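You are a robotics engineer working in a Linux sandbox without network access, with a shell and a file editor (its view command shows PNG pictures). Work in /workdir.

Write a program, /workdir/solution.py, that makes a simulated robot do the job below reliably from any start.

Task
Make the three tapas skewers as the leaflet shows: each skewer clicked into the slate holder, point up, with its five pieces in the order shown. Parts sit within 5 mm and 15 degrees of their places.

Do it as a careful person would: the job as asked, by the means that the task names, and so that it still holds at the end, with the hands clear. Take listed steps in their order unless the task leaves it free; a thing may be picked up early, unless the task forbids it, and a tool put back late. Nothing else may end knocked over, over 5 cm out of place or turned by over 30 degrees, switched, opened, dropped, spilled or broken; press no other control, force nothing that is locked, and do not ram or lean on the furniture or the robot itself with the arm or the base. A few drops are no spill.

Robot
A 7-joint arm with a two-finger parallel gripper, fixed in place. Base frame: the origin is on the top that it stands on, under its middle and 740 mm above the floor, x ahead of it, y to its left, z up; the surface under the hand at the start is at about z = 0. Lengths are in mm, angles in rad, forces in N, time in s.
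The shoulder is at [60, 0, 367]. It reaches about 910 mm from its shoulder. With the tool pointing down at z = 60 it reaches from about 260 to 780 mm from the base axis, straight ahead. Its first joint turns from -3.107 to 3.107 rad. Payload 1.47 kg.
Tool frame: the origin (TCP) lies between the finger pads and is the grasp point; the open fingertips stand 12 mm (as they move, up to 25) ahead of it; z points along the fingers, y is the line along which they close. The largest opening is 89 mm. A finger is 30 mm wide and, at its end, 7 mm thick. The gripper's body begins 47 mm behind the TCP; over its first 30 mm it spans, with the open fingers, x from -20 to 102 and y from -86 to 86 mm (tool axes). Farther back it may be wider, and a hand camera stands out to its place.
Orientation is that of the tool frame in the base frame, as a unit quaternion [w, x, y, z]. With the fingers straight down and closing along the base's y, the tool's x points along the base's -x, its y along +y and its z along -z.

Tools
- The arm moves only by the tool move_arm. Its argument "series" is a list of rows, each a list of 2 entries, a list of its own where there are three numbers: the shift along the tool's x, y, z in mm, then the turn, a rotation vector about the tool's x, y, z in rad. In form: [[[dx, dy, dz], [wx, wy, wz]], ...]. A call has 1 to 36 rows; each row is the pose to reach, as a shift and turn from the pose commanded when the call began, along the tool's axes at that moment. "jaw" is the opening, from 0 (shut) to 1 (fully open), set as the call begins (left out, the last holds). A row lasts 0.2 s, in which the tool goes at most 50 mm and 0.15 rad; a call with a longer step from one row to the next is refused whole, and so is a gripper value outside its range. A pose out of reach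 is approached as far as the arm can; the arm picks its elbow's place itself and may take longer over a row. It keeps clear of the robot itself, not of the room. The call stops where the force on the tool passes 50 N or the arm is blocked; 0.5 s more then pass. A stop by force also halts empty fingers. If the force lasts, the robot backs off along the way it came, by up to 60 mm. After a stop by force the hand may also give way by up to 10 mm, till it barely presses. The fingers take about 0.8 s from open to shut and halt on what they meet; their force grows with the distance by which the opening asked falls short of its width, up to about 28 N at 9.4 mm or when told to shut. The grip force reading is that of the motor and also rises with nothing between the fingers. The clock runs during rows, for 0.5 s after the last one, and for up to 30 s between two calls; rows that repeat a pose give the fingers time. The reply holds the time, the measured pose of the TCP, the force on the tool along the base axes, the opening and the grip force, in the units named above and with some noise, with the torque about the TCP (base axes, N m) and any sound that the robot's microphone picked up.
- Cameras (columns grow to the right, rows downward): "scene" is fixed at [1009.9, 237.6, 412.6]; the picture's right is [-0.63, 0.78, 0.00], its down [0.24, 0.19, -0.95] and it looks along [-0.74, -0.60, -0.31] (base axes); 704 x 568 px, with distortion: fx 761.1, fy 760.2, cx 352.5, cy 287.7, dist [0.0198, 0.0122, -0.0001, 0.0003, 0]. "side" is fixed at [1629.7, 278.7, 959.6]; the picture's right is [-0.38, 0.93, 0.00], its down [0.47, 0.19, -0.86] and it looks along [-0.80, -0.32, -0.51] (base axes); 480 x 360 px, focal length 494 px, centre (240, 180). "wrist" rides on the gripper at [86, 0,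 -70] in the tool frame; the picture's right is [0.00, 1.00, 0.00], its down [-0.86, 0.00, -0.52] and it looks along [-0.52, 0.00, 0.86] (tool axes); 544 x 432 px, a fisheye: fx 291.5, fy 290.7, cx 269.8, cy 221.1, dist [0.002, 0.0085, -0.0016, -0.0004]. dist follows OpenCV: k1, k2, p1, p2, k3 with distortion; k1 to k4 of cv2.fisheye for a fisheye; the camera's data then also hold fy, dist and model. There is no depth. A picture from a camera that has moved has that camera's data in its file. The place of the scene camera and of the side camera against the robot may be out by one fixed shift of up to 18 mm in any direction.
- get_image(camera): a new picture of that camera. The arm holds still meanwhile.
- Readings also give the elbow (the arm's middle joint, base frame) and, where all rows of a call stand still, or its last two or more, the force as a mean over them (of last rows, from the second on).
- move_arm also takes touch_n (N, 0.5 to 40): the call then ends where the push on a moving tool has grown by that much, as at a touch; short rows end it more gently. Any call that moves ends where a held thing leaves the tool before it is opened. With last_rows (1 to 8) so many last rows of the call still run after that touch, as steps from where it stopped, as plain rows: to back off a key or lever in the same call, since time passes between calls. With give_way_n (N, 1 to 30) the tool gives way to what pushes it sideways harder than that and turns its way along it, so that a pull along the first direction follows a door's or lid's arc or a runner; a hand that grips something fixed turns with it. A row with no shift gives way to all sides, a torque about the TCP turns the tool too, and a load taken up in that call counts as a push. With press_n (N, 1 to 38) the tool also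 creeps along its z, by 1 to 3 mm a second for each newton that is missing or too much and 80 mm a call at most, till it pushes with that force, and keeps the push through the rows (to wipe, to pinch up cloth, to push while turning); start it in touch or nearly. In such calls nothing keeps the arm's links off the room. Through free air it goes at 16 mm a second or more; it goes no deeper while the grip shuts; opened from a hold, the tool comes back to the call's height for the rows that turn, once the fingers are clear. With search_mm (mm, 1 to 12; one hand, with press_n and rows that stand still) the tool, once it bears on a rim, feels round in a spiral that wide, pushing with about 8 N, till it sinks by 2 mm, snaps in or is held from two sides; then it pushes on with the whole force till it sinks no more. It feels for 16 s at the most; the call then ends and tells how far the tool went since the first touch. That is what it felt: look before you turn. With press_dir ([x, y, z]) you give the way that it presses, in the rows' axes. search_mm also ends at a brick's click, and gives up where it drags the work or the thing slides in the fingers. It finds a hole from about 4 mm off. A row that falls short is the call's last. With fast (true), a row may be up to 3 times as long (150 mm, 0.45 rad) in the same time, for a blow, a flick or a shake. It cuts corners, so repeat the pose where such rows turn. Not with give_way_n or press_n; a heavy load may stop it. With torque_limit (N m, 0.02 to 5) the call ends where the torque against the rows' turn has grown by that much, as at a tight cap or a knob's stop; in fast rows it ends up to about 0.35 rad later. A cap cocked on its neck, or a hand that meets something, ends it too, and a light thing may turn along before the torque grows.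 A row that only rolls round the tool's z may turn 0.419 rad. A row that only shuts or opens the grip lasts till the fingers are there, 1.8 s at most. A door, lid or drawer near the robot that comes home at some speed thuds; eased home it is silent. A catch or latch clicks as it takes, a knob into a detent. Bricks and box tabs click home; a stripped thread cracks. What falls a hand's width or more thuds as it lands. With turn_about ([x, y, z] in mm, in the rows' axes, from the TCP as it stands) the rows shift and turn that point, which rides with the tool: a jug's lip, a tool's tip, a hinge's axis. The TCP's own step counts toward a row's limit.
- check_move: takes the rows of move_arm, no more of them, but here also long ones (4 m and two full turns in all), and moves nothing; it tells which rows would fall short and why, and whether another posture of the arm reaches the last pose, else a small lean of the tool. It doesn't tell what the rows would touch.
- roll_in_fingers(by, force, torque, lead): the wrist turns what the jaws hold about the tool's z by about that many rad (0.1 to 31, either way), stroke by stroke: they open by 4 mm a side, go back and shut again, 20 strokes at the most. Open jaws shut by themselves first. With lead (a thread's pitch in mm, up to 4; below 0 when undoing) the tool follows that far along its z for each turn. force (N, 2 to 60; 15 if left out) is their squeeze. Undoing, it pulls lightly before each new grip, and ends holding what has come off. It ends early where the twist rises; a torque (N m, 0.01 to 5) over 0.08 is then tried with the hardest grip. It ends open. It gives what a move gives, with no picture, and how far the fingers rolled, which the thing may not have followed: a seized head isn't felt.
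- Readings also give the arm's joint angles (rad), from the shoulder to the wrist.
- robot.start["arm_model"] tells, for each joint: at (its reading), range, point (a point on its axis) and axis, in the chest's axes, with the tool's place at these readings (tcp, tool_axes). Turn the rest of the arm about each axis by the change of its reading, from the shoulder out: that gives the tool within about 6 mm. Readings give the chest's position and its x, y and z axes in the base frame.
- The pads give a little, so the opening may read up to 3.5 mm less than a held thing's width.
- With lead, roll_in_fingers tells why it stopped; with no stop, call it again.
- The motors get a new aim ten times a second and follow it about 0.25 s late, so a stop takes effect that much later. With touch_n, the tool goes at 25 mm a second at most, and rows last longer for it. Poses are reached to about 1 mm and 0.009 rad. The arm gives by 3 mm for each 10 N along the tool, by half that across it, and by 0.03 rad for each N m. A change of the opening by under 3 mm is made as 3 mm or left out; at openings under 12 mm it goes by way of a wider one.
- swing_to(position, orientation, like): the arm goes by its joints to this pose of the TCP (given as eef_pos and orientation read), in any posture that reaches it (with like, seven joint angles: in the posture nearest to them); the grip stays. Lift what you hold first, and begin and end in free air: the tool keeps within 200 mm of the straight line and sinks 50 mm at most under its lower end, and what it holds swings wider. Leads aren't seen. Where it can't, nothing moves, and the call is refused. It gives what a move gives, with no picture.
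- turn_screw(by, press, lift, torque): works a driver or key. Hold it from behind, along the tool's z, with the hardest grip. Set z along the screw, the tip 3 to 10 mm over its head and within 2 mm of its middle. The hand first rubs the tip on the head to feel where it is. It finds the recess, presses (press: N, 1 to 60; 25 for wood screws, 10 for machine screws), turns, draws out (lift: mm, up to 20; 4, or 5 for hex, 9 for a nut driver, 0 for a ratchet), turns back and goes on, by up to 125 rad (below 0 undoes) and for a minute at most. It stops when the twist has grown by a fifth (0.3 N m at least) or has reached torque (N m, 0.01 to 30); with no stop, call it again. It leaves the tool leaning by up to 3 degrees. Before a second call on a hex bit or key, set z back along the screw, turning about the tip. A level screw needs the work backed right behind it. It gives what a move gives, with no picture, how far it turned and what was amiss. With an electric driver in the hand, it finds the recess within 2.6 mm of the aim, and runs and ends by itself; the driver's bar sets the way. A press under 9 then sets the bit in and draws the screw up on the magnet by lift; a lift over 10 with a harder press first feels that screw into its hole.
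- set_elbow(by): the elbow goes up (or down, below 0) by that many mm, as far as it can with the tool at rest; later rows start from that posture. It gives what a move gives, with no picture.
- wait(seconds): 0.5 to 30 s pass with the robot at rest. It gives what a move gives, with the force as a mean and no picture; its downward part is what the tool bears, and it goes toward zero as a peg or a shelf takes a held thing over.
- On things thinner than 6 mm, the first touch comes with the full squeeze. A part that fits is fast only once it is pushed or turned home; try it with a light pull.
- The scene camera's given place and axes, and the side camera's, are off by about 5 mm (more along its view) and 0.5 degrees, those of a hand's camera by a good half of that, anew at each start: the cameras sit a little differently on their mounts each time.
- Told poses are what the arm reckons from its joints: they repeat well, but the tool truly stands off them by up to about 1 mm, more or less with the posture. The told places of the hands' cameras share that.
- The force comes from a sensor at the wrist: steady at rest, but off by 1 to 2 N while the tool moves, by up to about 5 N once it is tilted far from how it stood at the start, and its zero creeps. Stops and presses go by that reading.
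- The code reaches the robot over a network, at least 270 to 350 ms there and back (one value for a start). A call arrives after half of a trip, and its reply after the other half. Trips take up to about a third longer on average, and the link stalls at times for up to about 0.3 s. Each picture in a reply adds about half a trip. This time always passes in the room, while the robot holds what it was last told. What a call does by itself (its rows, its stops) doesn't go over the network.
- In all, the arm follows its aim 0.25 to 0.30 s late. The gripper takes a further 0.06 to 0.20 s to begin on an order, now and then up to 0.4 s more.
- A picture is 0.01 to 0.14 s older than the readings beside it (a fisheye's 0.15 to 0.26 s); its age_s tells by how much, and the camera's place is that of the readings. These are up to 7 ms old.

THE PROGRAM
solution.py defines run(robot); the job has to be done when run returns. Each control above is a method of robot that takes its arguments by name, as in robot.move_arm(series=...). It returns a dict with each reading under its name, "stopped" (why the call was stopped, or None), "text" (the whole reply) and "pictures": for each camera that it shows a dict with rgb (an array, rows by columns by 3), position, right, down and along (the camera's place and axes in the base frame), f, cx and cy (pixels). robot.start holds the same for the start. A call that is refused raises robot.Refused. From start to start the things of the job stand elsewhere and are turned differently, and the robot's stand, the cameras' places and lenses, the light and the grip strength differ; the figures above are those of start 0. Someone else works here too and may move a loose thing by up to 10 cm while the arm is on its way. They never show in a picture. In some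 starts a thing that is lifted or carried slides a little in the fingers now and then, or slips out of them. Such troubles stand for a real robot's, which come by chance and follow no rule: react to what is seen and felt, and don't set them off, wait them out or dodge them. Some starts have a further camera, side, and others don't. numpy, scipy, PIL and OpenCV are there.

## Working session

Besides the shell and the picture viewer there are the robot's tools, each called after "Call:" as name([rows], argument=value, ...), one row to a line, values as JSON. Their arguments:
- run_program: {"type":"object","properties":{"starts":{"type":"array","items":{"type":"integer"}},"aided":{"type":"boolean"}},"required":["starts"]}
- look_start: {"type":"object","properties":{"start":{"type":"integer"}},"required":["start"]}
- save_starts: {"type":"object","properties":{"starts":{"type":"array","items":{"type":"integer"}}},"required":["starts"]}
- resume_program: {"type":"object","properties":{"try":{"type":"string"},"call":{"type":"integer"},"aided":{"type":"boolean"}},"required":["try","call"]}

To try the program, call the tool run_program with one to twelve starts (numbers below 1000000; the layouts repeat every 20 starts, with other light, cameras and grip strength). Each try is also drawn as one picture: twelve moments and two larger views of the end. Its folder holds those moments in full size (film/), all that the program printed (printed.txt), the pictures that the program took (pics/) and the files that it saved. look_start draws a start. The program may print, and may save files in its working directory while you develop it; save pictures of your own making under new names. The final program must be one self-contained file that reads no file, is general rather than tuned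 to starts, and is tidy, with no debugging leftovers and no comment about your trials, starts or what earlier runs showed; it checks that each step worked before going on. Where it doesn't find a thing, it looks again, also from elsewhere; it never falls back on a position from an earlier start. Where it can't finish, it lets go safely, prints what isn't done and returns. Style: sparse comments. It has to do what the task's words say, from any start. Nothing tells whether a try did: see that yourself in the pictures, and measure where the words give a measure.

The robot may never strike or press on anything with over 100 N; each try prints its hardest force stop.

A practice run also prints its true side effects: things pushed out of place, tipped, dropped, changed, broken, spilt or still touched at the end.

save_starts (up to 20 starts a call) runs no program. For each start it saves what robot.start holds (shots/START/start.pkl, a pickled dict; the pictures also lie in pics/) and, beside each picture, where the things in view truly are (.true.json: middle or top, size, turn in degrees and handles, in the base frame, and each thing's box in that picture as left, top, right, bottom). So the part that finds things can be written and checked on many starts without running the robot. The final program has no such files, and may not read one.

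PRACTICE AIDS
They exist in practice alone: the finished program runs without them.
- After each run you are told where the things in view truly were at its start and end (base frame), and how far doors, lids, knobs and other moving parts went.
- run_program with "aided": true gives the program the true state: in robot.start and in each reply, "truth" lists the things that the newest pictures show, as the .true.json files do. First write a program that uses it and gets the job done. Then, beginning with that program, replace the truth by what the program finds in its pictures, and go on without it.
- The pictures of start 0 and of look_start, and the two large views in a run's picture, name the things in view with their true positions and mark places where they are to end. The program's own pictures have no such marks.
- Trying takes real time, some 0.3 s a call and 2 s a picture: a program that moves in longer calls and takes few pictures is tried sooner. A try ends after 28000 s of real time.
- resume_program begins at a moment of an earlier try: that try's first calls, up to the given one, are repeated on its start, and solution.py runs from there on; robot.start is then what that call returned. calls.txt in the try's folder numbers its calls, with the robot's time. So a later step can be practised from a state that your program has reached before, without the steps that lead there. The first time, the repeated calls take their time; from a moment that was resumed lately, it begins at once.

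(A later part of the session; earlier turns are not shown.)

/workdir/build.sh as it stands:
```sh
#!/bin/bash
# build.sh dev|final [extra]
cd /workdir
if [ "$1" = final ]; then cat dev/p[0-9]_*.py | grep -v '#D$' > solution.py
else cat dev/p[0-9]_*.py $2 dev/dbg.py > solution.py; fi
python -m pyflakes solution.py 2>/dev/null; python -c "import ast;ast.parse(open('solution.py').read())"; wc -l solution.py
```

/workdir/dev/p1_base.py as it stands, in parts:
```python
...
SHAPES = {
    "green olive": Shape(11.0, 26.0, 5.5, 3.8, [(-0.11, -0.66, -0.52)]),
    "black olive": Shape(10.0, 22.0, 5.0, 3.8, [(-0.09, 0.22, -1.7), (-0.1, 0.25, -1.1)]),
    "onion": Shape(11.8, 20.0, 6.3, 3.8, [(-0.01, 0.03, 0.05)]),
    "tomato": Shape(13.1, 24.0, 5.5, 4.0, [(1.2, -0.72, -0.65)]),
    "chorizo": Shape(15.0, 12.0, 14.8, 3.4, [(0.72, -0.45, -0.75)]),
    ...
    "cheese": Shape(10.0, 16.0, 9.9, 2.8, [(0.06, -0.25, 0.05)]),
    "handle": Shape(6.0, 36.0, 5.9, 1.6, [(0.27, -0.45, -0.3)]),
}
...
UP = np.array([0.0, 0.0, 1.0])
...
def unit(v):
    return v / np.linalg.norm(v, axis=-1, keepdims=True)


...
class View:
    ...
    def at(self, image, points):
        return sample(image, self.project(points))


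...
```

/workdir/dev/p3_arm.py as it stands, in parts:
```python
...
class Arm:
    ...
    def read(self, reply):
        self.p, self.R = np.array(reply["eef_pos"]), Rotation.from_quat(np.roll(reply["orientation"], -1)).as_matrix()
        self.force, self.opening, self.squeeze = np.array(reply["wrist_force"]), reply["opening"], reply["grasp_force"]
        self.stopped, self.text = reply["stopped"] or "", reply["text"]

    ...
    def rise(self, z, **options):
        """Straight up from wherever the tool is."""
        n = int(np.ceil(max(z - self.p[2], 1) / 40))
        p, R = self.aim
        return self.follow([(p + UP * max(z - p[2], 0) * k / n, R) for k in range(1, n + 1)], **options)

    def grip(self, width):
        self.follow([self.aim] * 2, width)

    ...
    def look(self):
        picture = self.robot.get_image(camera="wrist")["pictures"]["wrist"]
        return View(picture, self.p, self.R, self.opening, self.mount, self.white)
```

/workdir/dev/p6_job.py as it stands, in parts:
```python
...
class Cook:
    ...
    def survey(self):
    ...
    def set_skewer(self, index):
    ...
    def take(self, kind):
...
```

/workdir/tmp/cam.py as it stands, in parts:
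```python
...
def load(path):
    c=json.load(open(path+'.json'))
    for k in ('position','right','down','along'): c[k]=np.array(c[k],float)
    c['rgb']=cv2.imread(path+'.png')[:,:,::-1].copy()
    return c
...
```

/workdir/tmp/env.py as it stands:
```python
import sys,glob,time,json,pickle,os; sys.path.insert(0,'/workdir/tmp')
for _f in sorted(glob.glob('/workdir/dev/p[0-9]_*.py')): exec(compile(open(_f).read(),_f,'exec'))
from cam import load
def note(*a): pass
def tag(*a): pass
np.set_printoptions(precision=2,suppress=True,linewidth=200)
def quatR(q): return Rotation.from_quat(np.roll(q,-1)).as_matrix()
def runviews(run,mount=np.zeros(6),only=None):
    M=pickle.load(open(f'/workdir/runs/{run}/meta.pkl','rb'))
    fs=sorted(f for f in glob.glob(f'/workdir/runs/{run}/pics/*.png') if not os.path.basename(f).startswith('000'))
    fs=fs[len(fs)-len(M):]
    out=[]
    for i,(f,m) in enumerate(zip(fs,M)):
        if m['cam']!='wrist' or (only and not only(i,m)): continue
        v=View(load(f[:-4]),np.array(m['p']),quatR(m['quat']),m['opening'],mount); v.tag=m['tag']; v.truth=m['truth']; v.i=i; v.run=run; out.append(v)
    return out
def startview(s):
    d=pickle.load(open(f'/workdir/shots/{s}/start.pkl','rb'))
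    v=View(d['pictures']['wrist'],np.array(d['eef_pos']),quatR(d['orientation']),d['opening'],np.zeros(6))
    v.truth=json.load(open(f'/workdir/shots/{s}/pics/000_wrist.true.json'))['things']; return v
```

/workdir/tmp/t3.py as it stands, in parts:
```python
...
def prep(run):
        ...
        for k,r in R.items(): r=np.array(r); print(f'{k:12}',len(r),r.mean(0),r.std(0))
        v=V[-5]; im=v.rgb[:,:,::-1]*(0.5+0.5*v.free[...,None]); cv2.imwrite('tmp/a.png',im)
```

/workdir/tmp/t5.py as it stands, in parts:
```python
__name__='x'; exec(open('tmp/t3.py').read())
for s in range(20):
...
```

```bash
cd /workdir; grep -v "blob\| pic " runs/008_start0/log.txt | sed -n '/^leaflet/,$p' | cut -c1-260
```

```text
leaflet [ 276.3 -445.5    0.2] 0.15760933
skewer? [ 471.2 -384.7    4. ] 0.41
skewer? [ 551.4 -384.7    4. ] 0.37
skewer? [ 631.4 -384.4    4. ] 0.27
skewer? [  25.7 -371.7    4. ] 0.09
skewer? [  74.9 -338.2    4. ] 0.1
skewer? [  21.4 -249.9    4. ] 0.09
skewer? [  77.9 -248.9    4. ] 0.07
world 3 [('green olive', [547.0, -299.0, 17.0]), ('onion', [473.0, -171.0, 14.0]), ('onion', [541.0, -171.0, 14.0]), ('green olive', [611.0, -299.0, 17.0]), ('black olive', [475.0, -234.0, 15.0]), ('black olive', [549.0, -234.0, 15.0]), ('gherkin', [150.0, -39
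## skewer 0
skewer grasp [ 471.2 -384.7   41.9] 40.00000000000001 12.99850983917873
18 move_ 8 {'jaw': 0.28} t 39.2 p [466.7, -388.3, 125.7] F [0.8, 0.4, 0.4] o 24.7 0.0 q [-0.9  0.7 -0.1  1.8  0.9  1.  -2.3]  
handle [ 0.3 -0.9 18.4] 0.5760603570066205 0.08497633848131096 1.229873
20 move_ 3  t 41.3 p [467.2, -388.4, 80.9] F [0.6, 0.2, 0.3] o 24.7 0.2 q [-0.9  0.8 -0.1  1.7  1.   1.  -2.4]  
21 move_ 4 {'touch_n': 3} t 43.0 p [467.1, -388.1, 71.2] F [0.8, 0.1, 0.2] o 24.4 0.1 q [-0.9  0.8 -0.1  1.7  1.   1.  -2.4]  
22 move_ 2 {'jaw': 0.0} t 44.7 p [467.1, -388.0, 71.0] F [0.8, 0.1, 0.3] o 11.7 27.7 q [-0.9  0.8 -0.1  1.7  1.   1.  -2.4]  ['mean force: [0.76, 0.19, 0.23]']
23 move_ 4  t 46.4 p [467.0, -387.7, 95.7] F [0.5, 0.0, 0.1] o 11.7 28.1 q [-0.9  0.7 -0.1  1.7  0.9  1.  -2.3]  
24 move_ 18  t 51.0 p [346.6, -284.0, 122.1] F [0.9, 0.0, 1.4] o 11.7 28.5 q [-0.9  0.5 -0.1  2.   0.4  1.2 -2.8]  
drift [[0.5, -0.6, 0.0], [0.3, -0.5, 0.0], [0.3, -0.5, 0.0]]
26 move_ 2  t 52.9 p [346.8, -284.6, 103.5] F [0.9, -0.1, 1.1] o 11.7 28.0 q [-0.9  0.6 -0.1  2.   0.4  1.2 -2.8]  
27 move_ 11 {'touch_n': 5} t 56.0 p [346.5, -285.2, 82.0] F [0.7, -0.1, 1.8] o 11.7 27.6 q [-0.9  0.6 -0.1  2.   0.4  1.2 -2.8] stopped in row 11: the force on the tool changed by as much as was asked; the commanded pose now lies on the row's line, as far alon
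touch at [ 0.1 -0.5 20.6]
28 move_ 5 {'press_n': 14, 'press_dir': [-0.61, -0.0, 0.79]} t 57.9 p [347.3, -286.4, 81.2] F [0.0, 0.9, 12.7] o 11.7 28.1 q [-0.9  0.6 -0.1  1.9  0.4  1.2 -2.8]  ['mean force: [-0.19, 1.05, 11.68]']
pressed [ 0.9 -1.7 19.8]
29 move_ 5 {'press_n': 24, 'press_dir': [-0.61, -0.0, 0.79]} t 59.9 p [346.9, -287.5, 72.8] F [-1.5, 0.4, 16.0] o 11.7 27.7 q [-0.9  0.7 -0.1  1.9  0.4  1.2 -2.9]  ['mean force: [-0.4, 0.76, 16.58]']
pressed [ 0.5 -2.8 11.4]
30 move_ 5 {'press_n': 32, 'press_dir': [-0.61, 0.0, 0.79]} t 61.8 p [346.2, -287.3, 63.1] F [-4.1, 1.4, 23.9] o 11.7 28.0 q [-0.9  0.7 -0.1  1.9  0.4  1.1 -2.9]  ['mean force: [-3.08, 1.49, 21.16]', 'heard: snap']
pressed [-0.2 -2.6  1.7]
31 move_ 4 {'press_n': 2, 'press_dir': [-0.61, 0.0, 0.79]} t 63.5 p [346.1, -286.8, 63.2] F [-0.5, -2.5, 1.3] o 11.7 28.4 q [-0.9  0.7 -0.1  1.9  0.4  1.1 -2.9]  ['mean force: [-0.73, -2.0, 4.4]']
eased [-0.3 -2.1  1.8]
32 move_ 2 {'jaw': 0.28} t 65.3 p [345.9, -284.7, 62.9] F [1.0, -0.2, 1.3] o 24.4 0.0 q [-0.9  0.7 -0.1  1.9  0.5  1.1 -2.9]  ['mean force: [0.74, -0.76, 1.26]']
33 move_ 6  t 67.4 p [346.8, -285.2, 229.3] F [1.0, 0.0, 0.9] o 24.4 0.1 q [-0.9  0.3 -0.1  1.9  0.4  1.5 -2.7]  
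## skewer 1
skewer grasp [ 551.4 -384.7   41.9] 40.0 12.99850983917873
34 move_ 13 {'jaw': 0.28} t 71.1 p [547.7, -386.6, 124.4] F [0.8, -0.1, 0.1] o 24.4 0.1 q [-0.8  0.8 -0.   1.5  0.9  1.  -2.1]  
handle [-0.2 -1.4 18.4] 0.5660936851921036 0.15582626872930677 1.0425147
36 move_ 3  t 73.2 p [548.1, -388.0, 80.7] F [0.7, 0.2, 0.1] o 24.4 0.0 q [-0.8  0.9 -0.   1.5  0.9  1.  -2.2]  
37 move_ 4 {'touch_n': 3} t 74.9 p [548.0, -387.6, 70.7] F [0.9, 0.1, 0.1] o 24.4 0.1 q [-0.8  0.9 -0.   1.5  0.9  0.9 -2.2]  
38 move_ 2 {'jaw': 0.0} t 76.6 p [548.0, -387.6, 70.8] F [0.9, 0.1, 0.2] o 11.7 28.3 q [-0.8  0.9 -0.   1.5  0.9  0.9 -2.2]  ['mean force: [0.93, 0.05, 0.19]']
39 move_ 4  t 78.3 p [547.4, -388.3, 96.2] F [0.8, -0.1, 0.2] o 11.7 28.2 q [-0.8  0.9 -0.1  1.5  0.9  1.  -2.2]  
40 move_ 18  t 83.1 p [276.6, -285.2, 122.4] F [0.9, -0.1, 1.2] o 11.7 27.8 q [-1.   0.5 -0.1  2.1  0.4  1.2 -2.9]  
drift [[0.4, -0.4, 0.0], [0.1, -0.4, 0.0], [-0.0, -0.4, 0.0]]
42 move_ 2  t 85.0 p [276.3, -284.8, 103.7] F [0.9, -0.2, 1.1] o 11.7 27.7 q [-1.   0.5 -0.1  2.1  0.4  1.2 -2.9]  
43 move_ 11 {'touch_n': 5} t 88.0 p [276.4, -285.4, 81.9] F [0.9, 0.1, 2.2] o 11.7 27.7 q [-1.   0.6 -0.1  2.1  0.4  1.1 -2.9] stopped in row 11: the force on the tool changed by as much as was asked; the commanded pose now lies on the row's line, as far along
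touch at [-0.  -0.6 20.5]
44 move_ 5 {'press_n': 14, 'press_dir': [-0.62, 0.0, 0.79]} t 90.0 p [276.3, -285.0, 80.2] F [-0.9, 2.7, 13.6] o 11.7 28.4 q [-1.   0.6 -0.1  2.1  0.4  1.1 -2.9]  ['mean force: [-0.43, 2.05, 11.41]', 'heard: snap']
pressed [-0.1 -0.2 18.8]
45 move_ 4 {'press_n': 2, 'press_dir': [-0.62, 0.0, 0.78]} t 91.7 p [276.1, -284.7, 80.2] F [0.9, 0.1, 1.5] o 11.7 28.0 q [-1.   0.6 -0.1  2.1  0.4  1.1 -2.9]  ['mean force: [0.61, 0.71, 3.33]']
eased [-0.3  0.1 18.8]
46 move_ 2 {'jaw': 0.28} t 93.3 p [276.1, -284.7, 80.1] F [1.0, -0.1, 1.3] o 24.4 0.0 q [-1.   0.6 -0.1  2.1  0.4  1.1 -2.9]  ['mean force: [0.96, 0.06, 1.41]']
47 move_ 5  t 95.3 p [276.5, -285.3, 228.9] F [1.0, 0.0, 0.9] o 24.4 0.1 q [-1.   0.2 -0.1  2.1  0.3  1.5 -2.8]  
## skewer 2
skewer grasp [ 631.4 -384.4   41.9] 49.99999999999999 13.19850983917873
48 move_ 15 {'jaw': 0.28} t 99.4 p [627.8, -388.1, 123.7] F [0.3, 0.3, -0.2] o 24.4 0.1 q [-0.8  1.1  0.   1.   0.7  1.2 -2. ]  
handle [-0.4 -0.5 18.4] 0.5756659570516895 0.07361704920517803 1.2871541
50 move_ 3  t 101.5 p [628.2, -388.9, 81.7] F [0.8, -0.1, 0.5] o 24.4 0.1 q [-0.8  1.2  0.   1.   0.7  1.2 -2. ]  
51 move_ 4 {'touch_n': 3} t 103.2 p [628.5, -388.7, 71.2] F [0.7, 0.1, 0.4] o 24.4 0.0 q [-0.8  1.2  0.   1.   0.7  1.1 -2. ]  
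52 move_ 2 {'jaw': 0.0} t 104.8 p [628.6, -388.7, 71.6] F [0.8, 0.1, 0.9] o 11.7 28.2 q [-0.8  1.2  0.   1.   0.7  1.1 -2. ]  ['mean force: [0.73, 0.08, 0.71]']
53 move_ 4  t 106.6 p [628.3, -388.7, 96.1] F [0.8, 0.1, 0.4] o 11.7 27.9 q [-0.8  1.2  0.   1.   0.7  1.2 -2. ]  
54 move_ 21  t 111.7 p [206.6, -284.6, 122.9] F [0.8, 0.1, 1.5] o 11.7 27.8 q [-1.1  0.4 -0.2  2.2  0.3  1.2 -3. ]  
drift [[0.7, -0.5, 0.0], [0.5, -0.4, 0.0], [0.3, -0.4, 0.0]]
56 move_ 2  t 113.6 p [206.7, -286.0, 104.1] F [1.0, 0.0, 1.2] o 11.7 27.8 q [-1.1  0.4 -0.2  2.2  0.3  1.2 -3. ]  
57 move_ 11 {'touch_n': 5} t 116.7 p [206.9, -285.7, 82.2] F [0.9, 0.1, 2.3] o 11.7 27.9 q [-1.1  0.5 -0.1  2.2  0.3  1.1 -3. ] stopped in row 11: the force on the tool changed by as much as was asked; the commanded pose now lies on the row's line, as far alon
touch at [ 0.5 -0.8 20.8]
58 move_ 5 {'press_n': 14, 'press_dir': [-0.62, -0.0, 0.79]} t 118.6 p [206.2, -285.8, 80.6] F [-0.6, 2.6, 14.3] o 11.7 28.0 q [-1.1  0.5 -0.1  2.2  0.3  1.1 -3. ]  ['mean force: [-0.39, 1.9, 11.54]', 'heard: snap']
pressed [-0.2 -0.9 19.2]
59 move_ 4 {'press_n': 2, 'press_dir': [-0.62, 0.0, 0.78]} t 120.3 p [206.1, -285.5, 80.6] F [0.2, 0.6, 1.8] o 11.7 27.5 q [-1.1  0.5 -0.1  2.2  0.3  1.1 -3. ]  ['mean force: [-0.01, 0.63, 3.75]']
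eased [-0.3 -0.6 19.2]
60 move_ 2 {'jaw': 0.28} t 121.8 p [206.2, -285.5, 81.7] F [0.9, 0.0, 1.2] o 24.4 0.1 q [-1.1  0.5 -0.1  2.2  0.3  1.1 -3. ]  ['mean force: [0.81, 0.19, 1.24]']
61 move_ 5  t 123.7 p [207.6, -285.4, 229.2] F [0.8, 0.1, 1.2] o 24.4 0.0 q [-1.1  0.2 -0.2  2.2  0.2  1.5 -2.9]  
grasp [  12.7 -314.3   12.4] 10 38.0 40.0 2.5 12.4
## look gherkin
62 move_ 18 {'jaw': 0.45} t 129.2 p [8.2, -315.2, 80.8] F [0.4, 0.2, -0.2] o 39.5 0.2 q [-1.5  0.4 -0.5  2.4  0.9  1.  -2.9]  
seen [  11.5 -316.3   12.4] [0.78, 0.66, 0.5, 0.49]
64 move_ 2  t 131.4 p [7.2, -317.3, 66.3] F [0.5, 0.1, -0.1] o 39.5 0.0 q [-1.5  0.5 -0.5  2.4  0.9  1.  -3. ]  
65 move_ 7 {'touch_n': 3} t 133.7 p [6.4, -317.1, 36.3] F [0.4, 0.4, -0.1] o 39.5 0.0 q [-1.6  0.6 -0.4  2.3  1.   1.  -3. ]  
66 move_ 2 {'jaw': 0.24} t 135.4 p [6.4, -317.1, 36.3] F [0.3, 0.2, 0.0] o 23.7 5.3 q [-1.6  0.6 -0.4  2.3  1.   1.  -3. ]  ['mean force: [0.37, 0.27, -0.09]']
## hover gherkin 0
67 move_ 19  t 140.1 p [347.3, -284.3, 221.9] F [0.7, 0.0, 1.4] o 23.7 4.8 q [-0.9  0.4 -0.1  1.9  0.4  1.5 -2.7]  
drift [[-0.0, -0.3, 0.0], [-0.2, -0.4, 0.0], [-0.2, -0.4, 0.0]]
in hand [-1.1 -0.2 -2.8] tilt 1.3 [0.39, 0.46, 0.34, 1.64]
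69 move_ 2  t 142.0 p [346.2, -283.8, 215.9] F [0.8, 0.2, 1.3] o 23.7 5.0 q [-0.9  0.4 -0.1  1.9  0.4  1.4 -2.7]  
70 move_ 27 {'touch_n': 2.5} t 148.4 p [346.1, -284.1, 87.0] F [0.9, -0.3, 1.2] o 23.7 5.3 q [-0.9  0.6 -0.   2.   0.4  1.2 -2.8]  
down [-0.3  1.   2. ]
71 move_ 2 {'jaw': 0.38} t 150.1 p [346.0, -284.0, 87.0] F [0.7, -0.1, 1.2] o 34.3 0.0 q [-0.9  0.6 -0.   2.   0.4  1.2 -2.8]  ['mean force: [0.78, -0.08, 1.26]']
72 move_ 5  t 152.0 p [345.8, -283.9, 219.4] F [0.7, 0.0, 1.1] o 34.3 0.0 q [-0.9  0.4 -0.1  1.9  0.4  1.4 -2.7]  
## check gherkin 0
on skewer [   0.4    0.6 -117. ] 0 [0.67, 0.58, 0.49, 0.71]
grasp [  77.9 -246.3   10.4] 30 38.0 46.0 2.5 12.8
## look chorizo
74 move_ 15 {'jaw': 0.52} t 157.9 p [73.7, -249.7, 80.9] F [0.6, 0.2, 0.0] o 46.3 0.1 q [-1.3  0.3 -0.5  2.6  0.8  1.  -3. ]  
seen [  78.  -246.3   10.4] [0.72, 0.72, 0.42, 1.22]
76 move_ 2  t 160.8 p [73.3, -247.9, 66.1] F [0.3, 0.1, -0.1] o 46.3 0.0 q [-1.4  0.4 -0.4  2.6  0.8  0.9 -3.1]  
77 move_ 7 {'touch_n': 3} t 163.1 p [73.8, -248.1, 36.8] F [0.4, 0.2, 0.0] o 46.3 0.1 q [-1.7  0.5 -0.1  2.6  0.8  0.8 -3.1]  
78 move_ 2 {'jaw': 0.31} t 164.8 p [73.7, -248.4, 35.6] F [0.5, 0.1, 0.1] o 28.1 1.0 q [-1.7  0.5 -0.1  2.6  0.8  0.8 -3.1]  ['mean force: [0.42, 0.12, 0.09]']
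79 move_ 2 {'jaw': 0.37} t 166.3 p [73.7, -248.4, 35.6] F [0.5, 0.0, 0.1] o 32.8 0.0 q [-1.7  0.5 -0.1  2.6  0.8  0.8 -3.1]  ['mean force: [0.43, 0.05, 0.11]']
80 move_ 2 {'jaw': 0.29} t 167.9 p [73.7, -248.4, 35.6] F [0.5, 0.1, 0.4] o 26.5 1.4 q [-1.7  0.5 -0.1  2.6  0.8  0.8 -3.1]  ['mean force: [0.48, 0.06, 0.33]']
81 move_ 2 {'jaw': 0.35} t 169.4 p [73.7, -248.4, 35.6] F [0.5, 0.2, 0.1] o 31.2 0.2 q [-1.7  0.5 -0.1  2.6  0.8  0.8 -3.1]  ['mean force: [0.46, 0.07, 0.17]']
82 move_ 2 {'jaw': 0.28} t 170.9 p [73.7, -248.4, 35.7] F [0.3, 0.2, 0.7] o 26.0 2.0 q [-1.7  0.5 -0.1  2.6  0.8  0.8 -3.1]  ['mean force: [0.41, 0.16, 0.4]']
83 move_ 2 {'jaw': 0.35} t 172.4 p [73.7, -248.4, 35.6] F [0.5, 0.1, 0.0] o 30.7 0.1 q [-1.7  0.5 -0.1  2.6  0.8  0.8 -3.1]  ['mean force: [0.42, 0.11, 0.16]']
84 move_ 2 {'jaw': 0.27} t 174.4 p [73.6, -248.5, 35.7] F [0.3, 0.2, 0.6] o 24.7 2.2 q [-1.7  0.5 -0.1  2.6  0.8  0.8 -3.1]  ['mean force: [0.37, 0.11, 0.27]']
85 move_ 2 {'jaw': 0.33} t 175.8 p [73.6, -248.4, 35.7] F [0.4, 0.0, -0.1] o 29.6 0.1 q [-1.7  0.5 -0.1  2.6  0.8  0.8 -3.1]  ['mean force: [0.39, 0.07, 0.12]']
```

```bash
cd /workdir && ls runs/008_start0/film; cat runs/008_start0/calls.txt | sed -n '60,100p' | cut -c1-80 | tr '\n' ';'; cat > tmp/t6.py <<'E'
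__name__='x'; exec(open('tmp/t3.py').read())
V,h=prep('008_start0'); print(h.top,[(v.i,v.tag) for v in V])
ims=[]
for vi,foot in ((2,None),(6,[471.2,-384.7]),(7,[471.2,-384.7]),(5,[471.2,-384.7]),(-3,[276,-280]),(-3,[206,-280]),(-2,[206,-280]),(-4,[206,-280]),(-5,[206,-280])):
    if foot is None: continue
    v=V[vi]; f=np.array([*foot,0.]); side=unit(np.cross(f-v.eye,UP))
    z=np.arange(190,-5,-0.25); s=np.arange(-22,22,0.25)
    P=f+z[:,None,None]*UP+s[None,:,None]*side
    im=v.at(v.rgb,P)[:,:,::-1].clip(0,255).astype(np.uint8).copy()
    for zz in range(0,190,10): cv2.line(im,(0,int((190-zz)*4)),(14,int((190-zz)*4)),(0,255,255)); cv2.putText(im,str(zz),(16,int((190-zz)*4)+4),0,0.35,(0,255,255))
    ims.append(im)
cv2.imwrite('tmp/a.png',np.hstack(ims))
E
python tmp/t6.py
```

```text
00_0s.png
01_13s.png
02_26s.png
03_51s.png
04_64s.png
05_77s.png
06_90s.png
07_101s.png
08_119s.png
09_148s.png
10_166s.png
11_176s.png
60 121.8 s move_arm;61 123.7 s move_arm;62 129.2 s move_arm;63 129.5 s get_image;64 131.4 s move_arm;65 133.7 s move_arm;66 135.4 s move_arm;67 140.1 s move_arm;68 140.5 s get_image;69 142.0 s move_arm;70 148.4 s move_arm;71 150.1 s move_arm;72 152.0 s move_arm;73 152.4 s get_image;74 157.9 s move_arm;75 158.2 s get_image;76 160.8 s move_arm;77 163.1 s move_arm;78 164.8 s move_arm;79 166.3 s move_arm;80 167.9 s move_arm;81 169.4 s move_arm;82 170.9 s move_arm;83 172.4 s move_arm;84 174.4 s move_arm;85 175.8 s move_arm;[ 276.19 -279.68   32.67] [(0, 'search -3.5574396466924747'), (1, 'survey (0, -40)'), (2, 'survey (-240, -30)'), (3, 'survey (-130, -20)'), (4, 'survey (0, 0)'), (5, 'survey (60, 20)'), (6, 'survey (280, 0)'), (7, 'survey (200, -40)'), (8, 'skewer 0'), (9, 'skewer 0'), (10, 'skewer 1'), (11, 'skewer 1'), (12, 'skewer 2'), (13, 'skewer 2'),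 (14, 'look gherkin'), (15, 'hover gherkin 0'), (16, 'check gherkin 0'), (17, 'look chorizo')]
```

View /workdir/tmp/a.png

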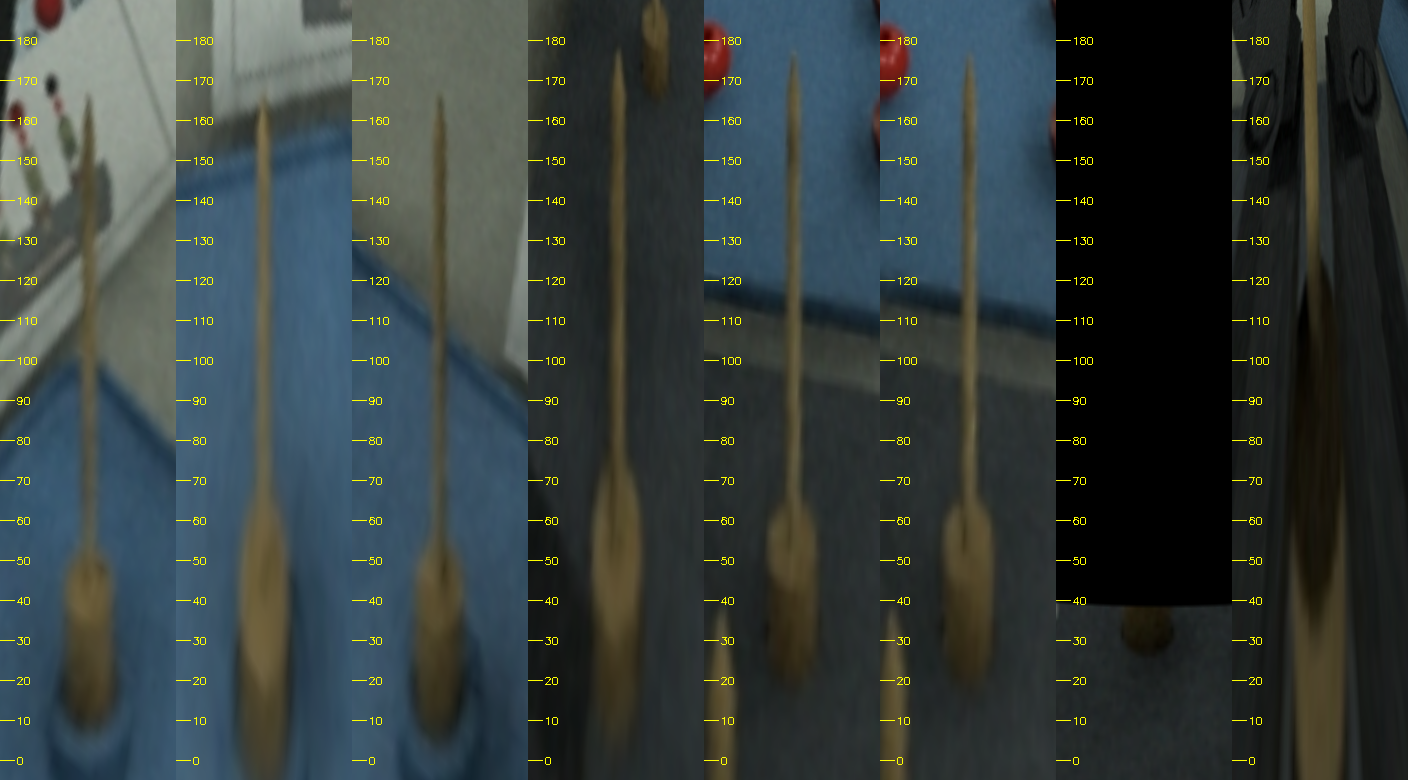

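View /workdir/runs/008_start0/film.png

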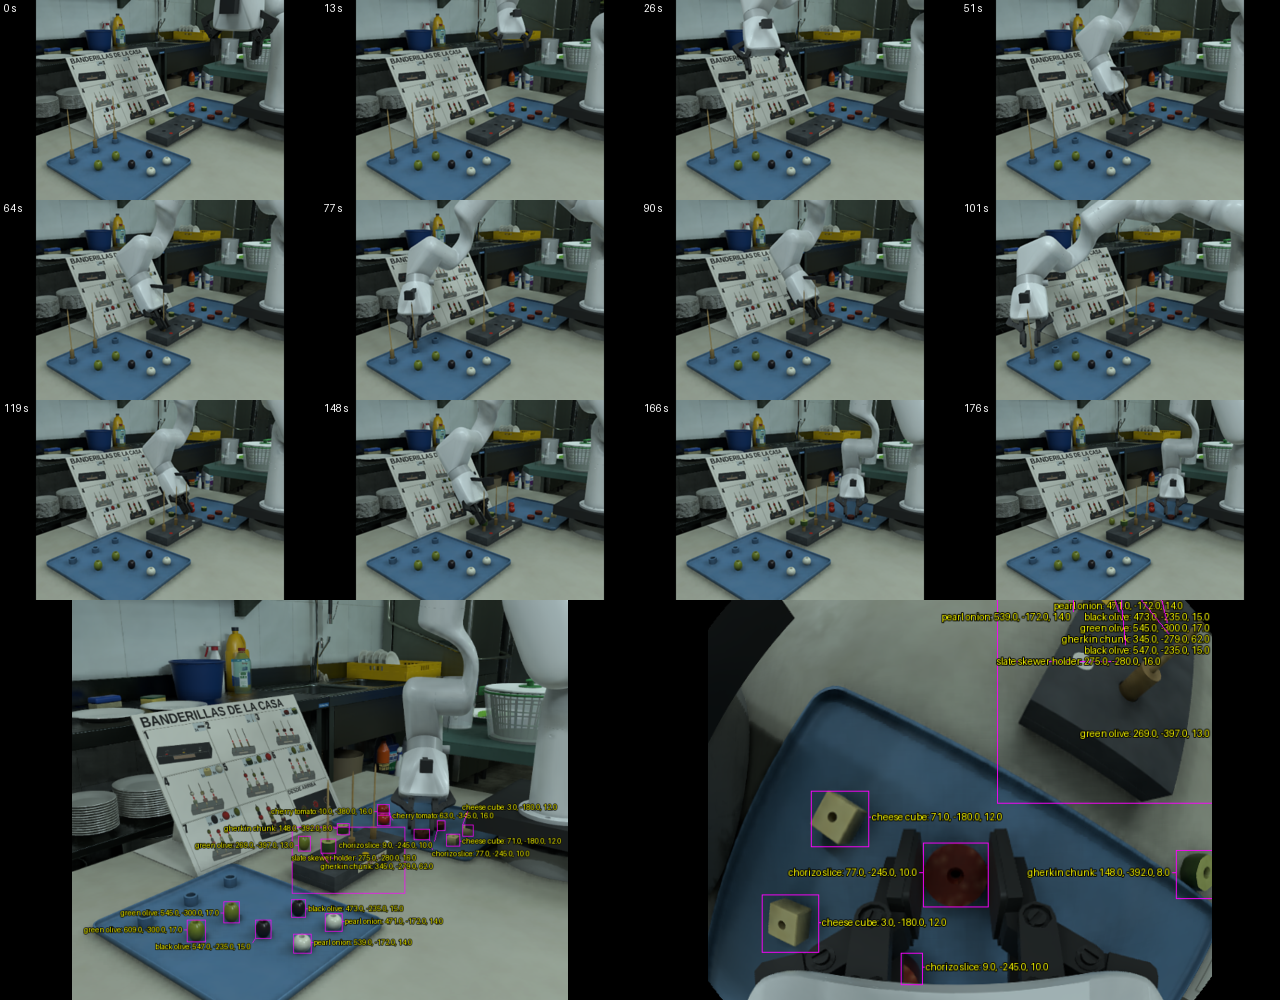

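```bash
cd /workdir && sed -i 's/^HANDLE_LENGTH, SHAFT_LENGTH, SEAT_DEPTH = .*/HANDLE_LENGTH, SHAFT_LENGTH, SEAT_DEPTH = 40.0, 122.0, 18.0/; s/"handle": Shape(6.0, 36.0/"handle": Shape(6.0, 40.0/' dev/p1_base.py && cat > dev/e7.py <<'E'


def _squeeze(self, kind):
    arm = self.arm
    w = 2 * SHAPES[kind].radius
    out = []
    for d in (-1, 2.5, 5.6, 8.7):
        arm.grip(w - d); arm.grip(w - d)
        out.append((round(w - d, 1), arm.opening, arm.squeeze))
        if d in (2.5, 8.7): arm.look()
    arm.grip(w + 12)
    arm.look()
    print(kind, out)
    return True


def run(robot):
    cook = Cook(robot)
    Cook.squeeze = _squeeze
    cook.survey()
    for i in range(3):
        cook.set_skewer(i)
    for kind in ("green olive", "black olive", "onion", "tomato", "chorizo", "gherkin", "cheese"):
        cook.take(kind)
    cook.arm.rise(300)
E
./build.sh dev dev/e7.py
```

```text
1125 solution.py
```

Call:
run_program(starts=[7], aided=true)

```text
start 7: the program ran to its end; ended at 297 s after 178 calls; force stops 0; side effects: none; picture: runs/009_start7/film.png
truly, at the start (base frame, mm): slate skewer holder middle [275.0, -280.0, 16.0], turned 180.0 degrees; gherkin chunk middle [229.0, -417.0, 8.0], turned 10.0 degrees; pearl onion middle [471.0, -172.0, 14.0], turned 180.0 degrees; cherry tomato middle [324.0, -411.0, 12.0], turned 55.0 degrees; black olive middle [473.0, -235.0, 15.0], turned 180.0 degrees; green olive middle [475.0, -300.0, 17.0], turned 180.0 degrees; chorizo slice middle [77.0, -245.0, 10.0], turned 180.0 degrees; cheese cube middle [71.0, -180.0, 12.0], turned 180.0 degrees; green olive middle [545.0, -300.0, 17.0], turned -163.0 degrees; cheese cube middle [3.0, -180.0, 12.0], turned -163.0 degrees;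 cherry tomato middle [10.0, -380.0, 16.0], turned -163.0 degrees; chorizo slice middle [9.0, -245.0, 10.0], turned -163.0 degrees; pearl onion middle [539.0, -172.0, 14.0], turned -163.0 degrees; gherkin chunk middle [11.0, -315.0, 12.0], turned -163.0 degrees; green olive middle [609.0, -300.0, 17.0], turned -146.0 degrees; black olive middle [547.0, -235.0, 15.0], turned -163.0 degrees
truly, at the end (base frame, mm): slate skewer holder middle [275.0, -280.0, 16.0], turned 180.0 degrees; gherkin chunk middle [229.0, -417.0, 8.0], turned 10.0 degrees; pearl onion middle [471.0, -173.0, 14.0], turned -180.0 degrees; cherry tomato middle [324.0, -411.0, 12.0], turned 55.0 degrees; black olive middle [473.0, -236.0, 15.0], turned -180.0 degrees; green olive middle [475.0, -301.0, 17.0], turned 180.0 degrees; chorizo slice middle [78.0, -245.0, 10.0], turned -175.0 degrees; cheese cube middle [71.0, -180.0, 12.0], turned 179.0 degrees; green olive middle [545.0, -300.0, 17.0], turned -163.0 degrees; cheese cube middle [3.0, -180.0, 12.0], turned -163.0 degrees; cherry tomato middle [10.0, -380.0, 16.0], turned -163.0 degrees; chorizo slice middle [9.0, -245.0, 10.0], turned -163.0 degrees; pearl onion middle [539.0, -172.0, 14.0], turned -163.0 degrees; gherkin chunk middle [12.0, -314.0, 12.0], turned -172.0 degrees; green olive middle [609.0, -300.0, 17.0], turned -146.0 degrees; black olive middle [547.0, -235.0, 15.0], turned -157.0 degrees
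green olive [(23.0, 22.8, 0.0), (19.5, 21.6, 6.1), (16.4, 21.2, 13.8), (13.3, 18.8, 15.3)]
black olive [(21.0, 21.2, 0.0), (17.5, 18.8, 3.6), (14.4, 18.0, 11.2), (11.3, 18.0, 17.4)]
onion [(24.6, 24.4, 0.0), (21.1, 23.6, 7.0), (18.0, 23.6, 15.6), (14.9, 23.6, 27.0)]
tomato [(27.2, 27.6, 0.1), (23.7, 25.2, 4.2), (20.6, 24.4, 12.7), (17.5, 23.2, 15.2)]
chorizo [(31.0, 30.4, 0.1), (27.5, 28.1, 0.7), (24.4, 25.2, 3.1), (21.3, 23.2, 5.7)]
gherkin [(25.0, 24.8, 0.1), (21.5, 22.8, 2.8), (18.4, 21.6, 9.7), (15.3, 20.8, 15.4)]
cheese [(21.0, 21.6, 0.1), (17.5, 20.0, 6.0), (14.4, 19.6, 15.2), (11.3, 19.6, 28.0)]
```

```bash
cd /workdir; grep -v "blob\| pic " runs/009_start7/log.txt | sed -n '/^## skewer 0/,/^## look/p' | cut -c1-200 | grep -v "^[0-9]* move_ [0-9]*  t"; grep "^seen\|^grasp" runs/009_start7/log.txt; python - <<'E'
import cv2,numpy as np,pickle,glob,os
M=pickle.load(open('runs/009_start7/meta.pkl','rb'))
fs=sorted(f for f in glob.glob('runs/009_start7/pics/*.png') if not os.path.basename(f).startswith('000'))
idx=[i for i,m in enumerate(M) if m['tag'].startswith('look')]
ims=[cv2.resize((255*(cv2.getRectSubPix(cv2.imread(fs[i]),(100,100),(270.,285.))/255.)**0.7).astype(np.uint8),(220,220),interpolation=cv2.INTER_CUBIC) for i in idx]
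cv2.imwrite('tmp/a.png',np.hstack([np.vstack(ims[i:i+4]) for i in range(0,28,4)]))
E
```

```text
## skewer 0
skewer grasp [ 470.  -385.    46.2] 50.000000000000014 13.198011999780178
18 move_ 7 {'jaw': 0.28} t 38.6 p [467.0, -388.9, 130.5] F [0.5, 0.4, 0.1] o 24.4 0.1 q [-0.8  0.7 -0.3  1.6  0.9  1.2 -2.4]  
handle [-0.3  0.2 20.7] 0.5817510820502853 0.07979750245714534 1.138545
21 move_ 4 {'touch_n': 3} t 42.5 p [467.1, -388.9, 75.5] F [0.3, 0.4, 0.2] o 24.4 0.1 q [-0.8  0.9 -0.3  1.6  0.9  1.1 -2.5]  
22 move_ 2 {'jaw': 0.0} t 44.3 p [466.4, -389.1, 75.5] F [0.4, 0.4, 0.1] o 3.2 24.5 q [-0.8  0.9 -0.3  1.6  0.9  1.1 -2.5]  ['mean force: [0.36, 0.46, 0.2]']
drift [[0.2, 0.1, 0.0], [0.0, 0.2, 0.0], [0.0, 0.2, 0.0]]
27 move_ 12 {'touch_n': 5} t 55.0 p [344.8, -285.6, 86.7] F [0.6, 0.3, 0.9] o 3.2 24.6 q [-0.7  0.6 -0.2  1.9  0.5  1.2 -2.9] stopped in row 11: the force on the tool changed by as much as was asked; 
touch at [ 0.  -0.3 25.1]
28 move_ 5 {'press_n': 14, 'press_dir': [-0.62, -0.0, 0.79]} t 57.0 p [345.0, -285.7, 85.6] F [-0.9, 2.0, 11.2] o 3.2 24.4 q [-0.7  0.7 -0.2  1.9  0.5  1.2 -2.9]  ['mean force: [-1.27, 2.46, 12.1]', '
pressed [ 0.2 -0.4 24. ]
29 move_ 4 {'press_n': 2, 'press_dir': [-0.62, -0.0, 0.78]} t 58.7 p [344.9, -285.5, 85.6] F [0.4, 0.9, 0.6] o 3.2 24.6 q [-0.7  0.6 -0.2  1.9  0.5  1.2 -2.9]  ['mean force: [0.25, 0.96, 2.61]']
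eased [ 0.1 -0.2 24. ]
30 move_ 2 {'jaw': 0.28} t 60.4 p [344.9, -285.5, 85.6] F [0.6, 0.3, 0.2] o 24.8 0.0 q [-0.7  0.6 -0.2  1.9  0.5  1.2 -2.9]  ['mean force: [0.56, 0.47, 0.27]']
## skewer 1
skewer grasp [ 550.5 -385.    46.2] 50.00000000000001 13.198011999780178
32 move_ 11 {'jaw': 0.28} t 65.7 p [546.9, -388.9, 128.9] F [0.6, 0.2, 0.2] o 24.8 0.0 q [-0.7  0.9 -0.2  1.4  0.9  1.2 -2.2]  
handle [-0.8 -0.2 20.7] 0.5749630712287128 0.07197848762176288 1.1119326
35 move_ 4 {'touch_n': 3} t 69.4 p [547.5, -389.1, 75.2] F [0.6, 0.4, 0.5] o 24.8 0.1 q [-0.7  1.  -0.2  1.3  0.9  1.1 -2.3]  
36 move_ 2 {'jaw': 0.0} t 71.4 p [547.4, -389.1, 75.3] F [0.5, 0.2, 0.5] o 3.2 24.4 q [-0.7  1.  -0.2  1.4  0.9  1.1 -2.3]  ['mean force: [0.54, 0.25, 0.48]']
drift [[0.4, -0.1, 0.0], [0.1, 0.0, 0.0], [-0.1, 0.1, 0.0]]
41 move_ 12 {'touch_n': 5} t 82.4 p [274.4, -285.5, 86.5] F [0.5, 0.2, 0.9] o 3.2 24.7 q [-0.8  0.6 -0.3  2.1  0.5  1.2 -3. ] stopped in row 11: the force on the tool changed by as much as was asked; 
touch at [-0.4 -0.1 24.9]
42 move_ 5 {'press_n': 14, 'press_dir': [-0.61, -0.0, 0.79]} t 84.3 p [275.0, -285.8, 85.4] F [-0.8, 2.2, 12.1] o 3.2 25.4 q [-0.8  0.6 -0.3  2.1  0.5  1.2 -3. ]  ['mean force: [-0.88, 2.56, 12.09]', 
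pressed [ 0.2 -0.4 23.8]
43 move_ 4 {'press_n': 2, 'press_dir': [-0.62, -0.0, 0.79]} t 86.0 p [274.9, -285.6, 85.4] F [0.3, 0.7, 0.8] o 3.2 24.7 q [-0.8  0.6 -0.3  2.1  0.5  1.2 -3. ]  ['mean force: [0.07, 0.98, 2.93]']
eased [ 0.1 -0.2 23.8]
44 move_ 2 {'jaw': 0.28} t 87.8 p [274.9, -285.5, 85.3] F [0.5, 0.4, 0.4] o 24.8 0.1 q [-0.8  0.6 -0.3  2.1  0.5  1.2 -3. ]  ['mean force: [0.38, 0.4, 0.38]']
## skewer 2
skewer grasp [ 630.5 -385.    46.2] 50.00000000000001 13.198011999780178
46 move_ 15 {'jaw': 0.28} t 93.7 p [627.3, -388.0, 129.1] F [0.2, 0.1, 0.0] o 24.8 0.1 q [-0.7  1.1 -0.2  1.   0.9  1.3 -2. ]  
handle [-0.5 -0.3 20.7] 0.5819480015749205 0.0725665982117668 1.3112004
49 move_ 4 {'touch_n': 3} t 97.4 p [627.4, -389.0, 75.2] F [0.3, 0.1, 0.3] o 24.8 0.1 q [-0.7  1.2 -0.1  0.9  0.9  1.2 -2.1]  
50 move_ 2 {'jaw': 0.0} t 99.1 p [627.4, -388.9, 75.3] F [0.2, 0.0, 0.4] o 3.2 24.8 q [-0.7  1.2 -0.1  0.9  0.9  1.2 -2.1]  ['mean force: [0.28, 0.17, 0.31]']
drift [[0.8, -0.2, 0.0], [0.5, -0.1, 0.0], [0.2, -0.0, 0.0]]
55 move_ 12 {'touch_n': 5} t 110.9 p [204.9, -285.5, 86.6] F [0.1, 0.5, 1.4] o 3.2 25.1 q [-1.   0.5 -0.2  2.2  0.3  1.1 -3.1] stopped in row 11: the force on the tool changed by as much as was asked;
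touch at [ 0.1  0.  25. ]
56 move_ 5 {'press_n': 14, 'press_dir': [-0.62, -0.0, 0.79]} t 112.8 p [205.1, -285.5, 85.5] F [-0.9, 3.3, 13.9] o 3.2 24.9 q [-1.   0.5 -0.2  2.2  0.3  1.1 -3.1]  ['mean force: [-0.72, 2.71, 12.23]',
pressed [ 0.3  0.  23.9]
57 move_ 4 {'press_n': 2, 'press_dir': [-0.62, 0.0, 0.79]} t 114.5 p [205.0, -285.0, 85.6] F [0.2, 0.7, 0.5] o 3.2 24.8 q [-1.   0.5 -0.2  2.2  0.3  1.1 -3.1]  ['mean force: [0.22, 1.07, 2.37]']
eased [ 0.2  0.5 24. ]
58 move_ 2 {'jaw': 0.28} t 116.2 p [205.0, -285.0, 85.5] F [0.4, 0.1, 0.2] o 24.8 0.0 q [-1.   0.5 -0.2  2.2  0.3  1.1 -3.1]  ['mean force: [0.38, 0.2, 0.24]']
grasp [ 475.1 -300.1   17.7] 90 38.0 38.0 2.5 14.0
## look green olive
grasp [ 475.1 -300.1   17.7] 90 38.0 38.0 2.5 14.0
seen [ 475.4 -300.7   17.7] [0.69, 0.63, 0.55, 1.11]
grasp [ 547.1 -235.3   15.7] 90 38.0 36.0 2.5 14.0
seen [ 547.  -235.8   15.7] [0.45, 0.5, 0.28, 1.28]
grasp [ 471.1 -172.4   14.7] 90 38.0 39.6 2.5 14.0
seen [ 471.3 -172.6   14.7] [0.64, 0.54, 0.48, 0.57]
grasp [   9.5 -380.7   16.7] 70 38.0 42.2 2.5 13.6
seen [  10.1 -380.4   16.7] [0.86, 0.76, 0.7, 1.19]
grasp [  76.9 -245.1   10.7] 30 38.0 46.0 2.5 12.8
seen [  77.  -245.2   10.7] [0.67, 0.73, 0.47, 1.87]
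grasp [  10.4 -314.9   12.7] 30 38.0 40.0 2.5 12.8
seen [  10.5 -314.9   12.7] [0.76, 0.65, 0.52, 0.63]
grasp [  70.8 -179.9   12.7] 90 38.0 36.0 2.5 14.0
seen [  70.9 -181.    12.7] [0.84, 0.66, 0.67, 0.48]
```

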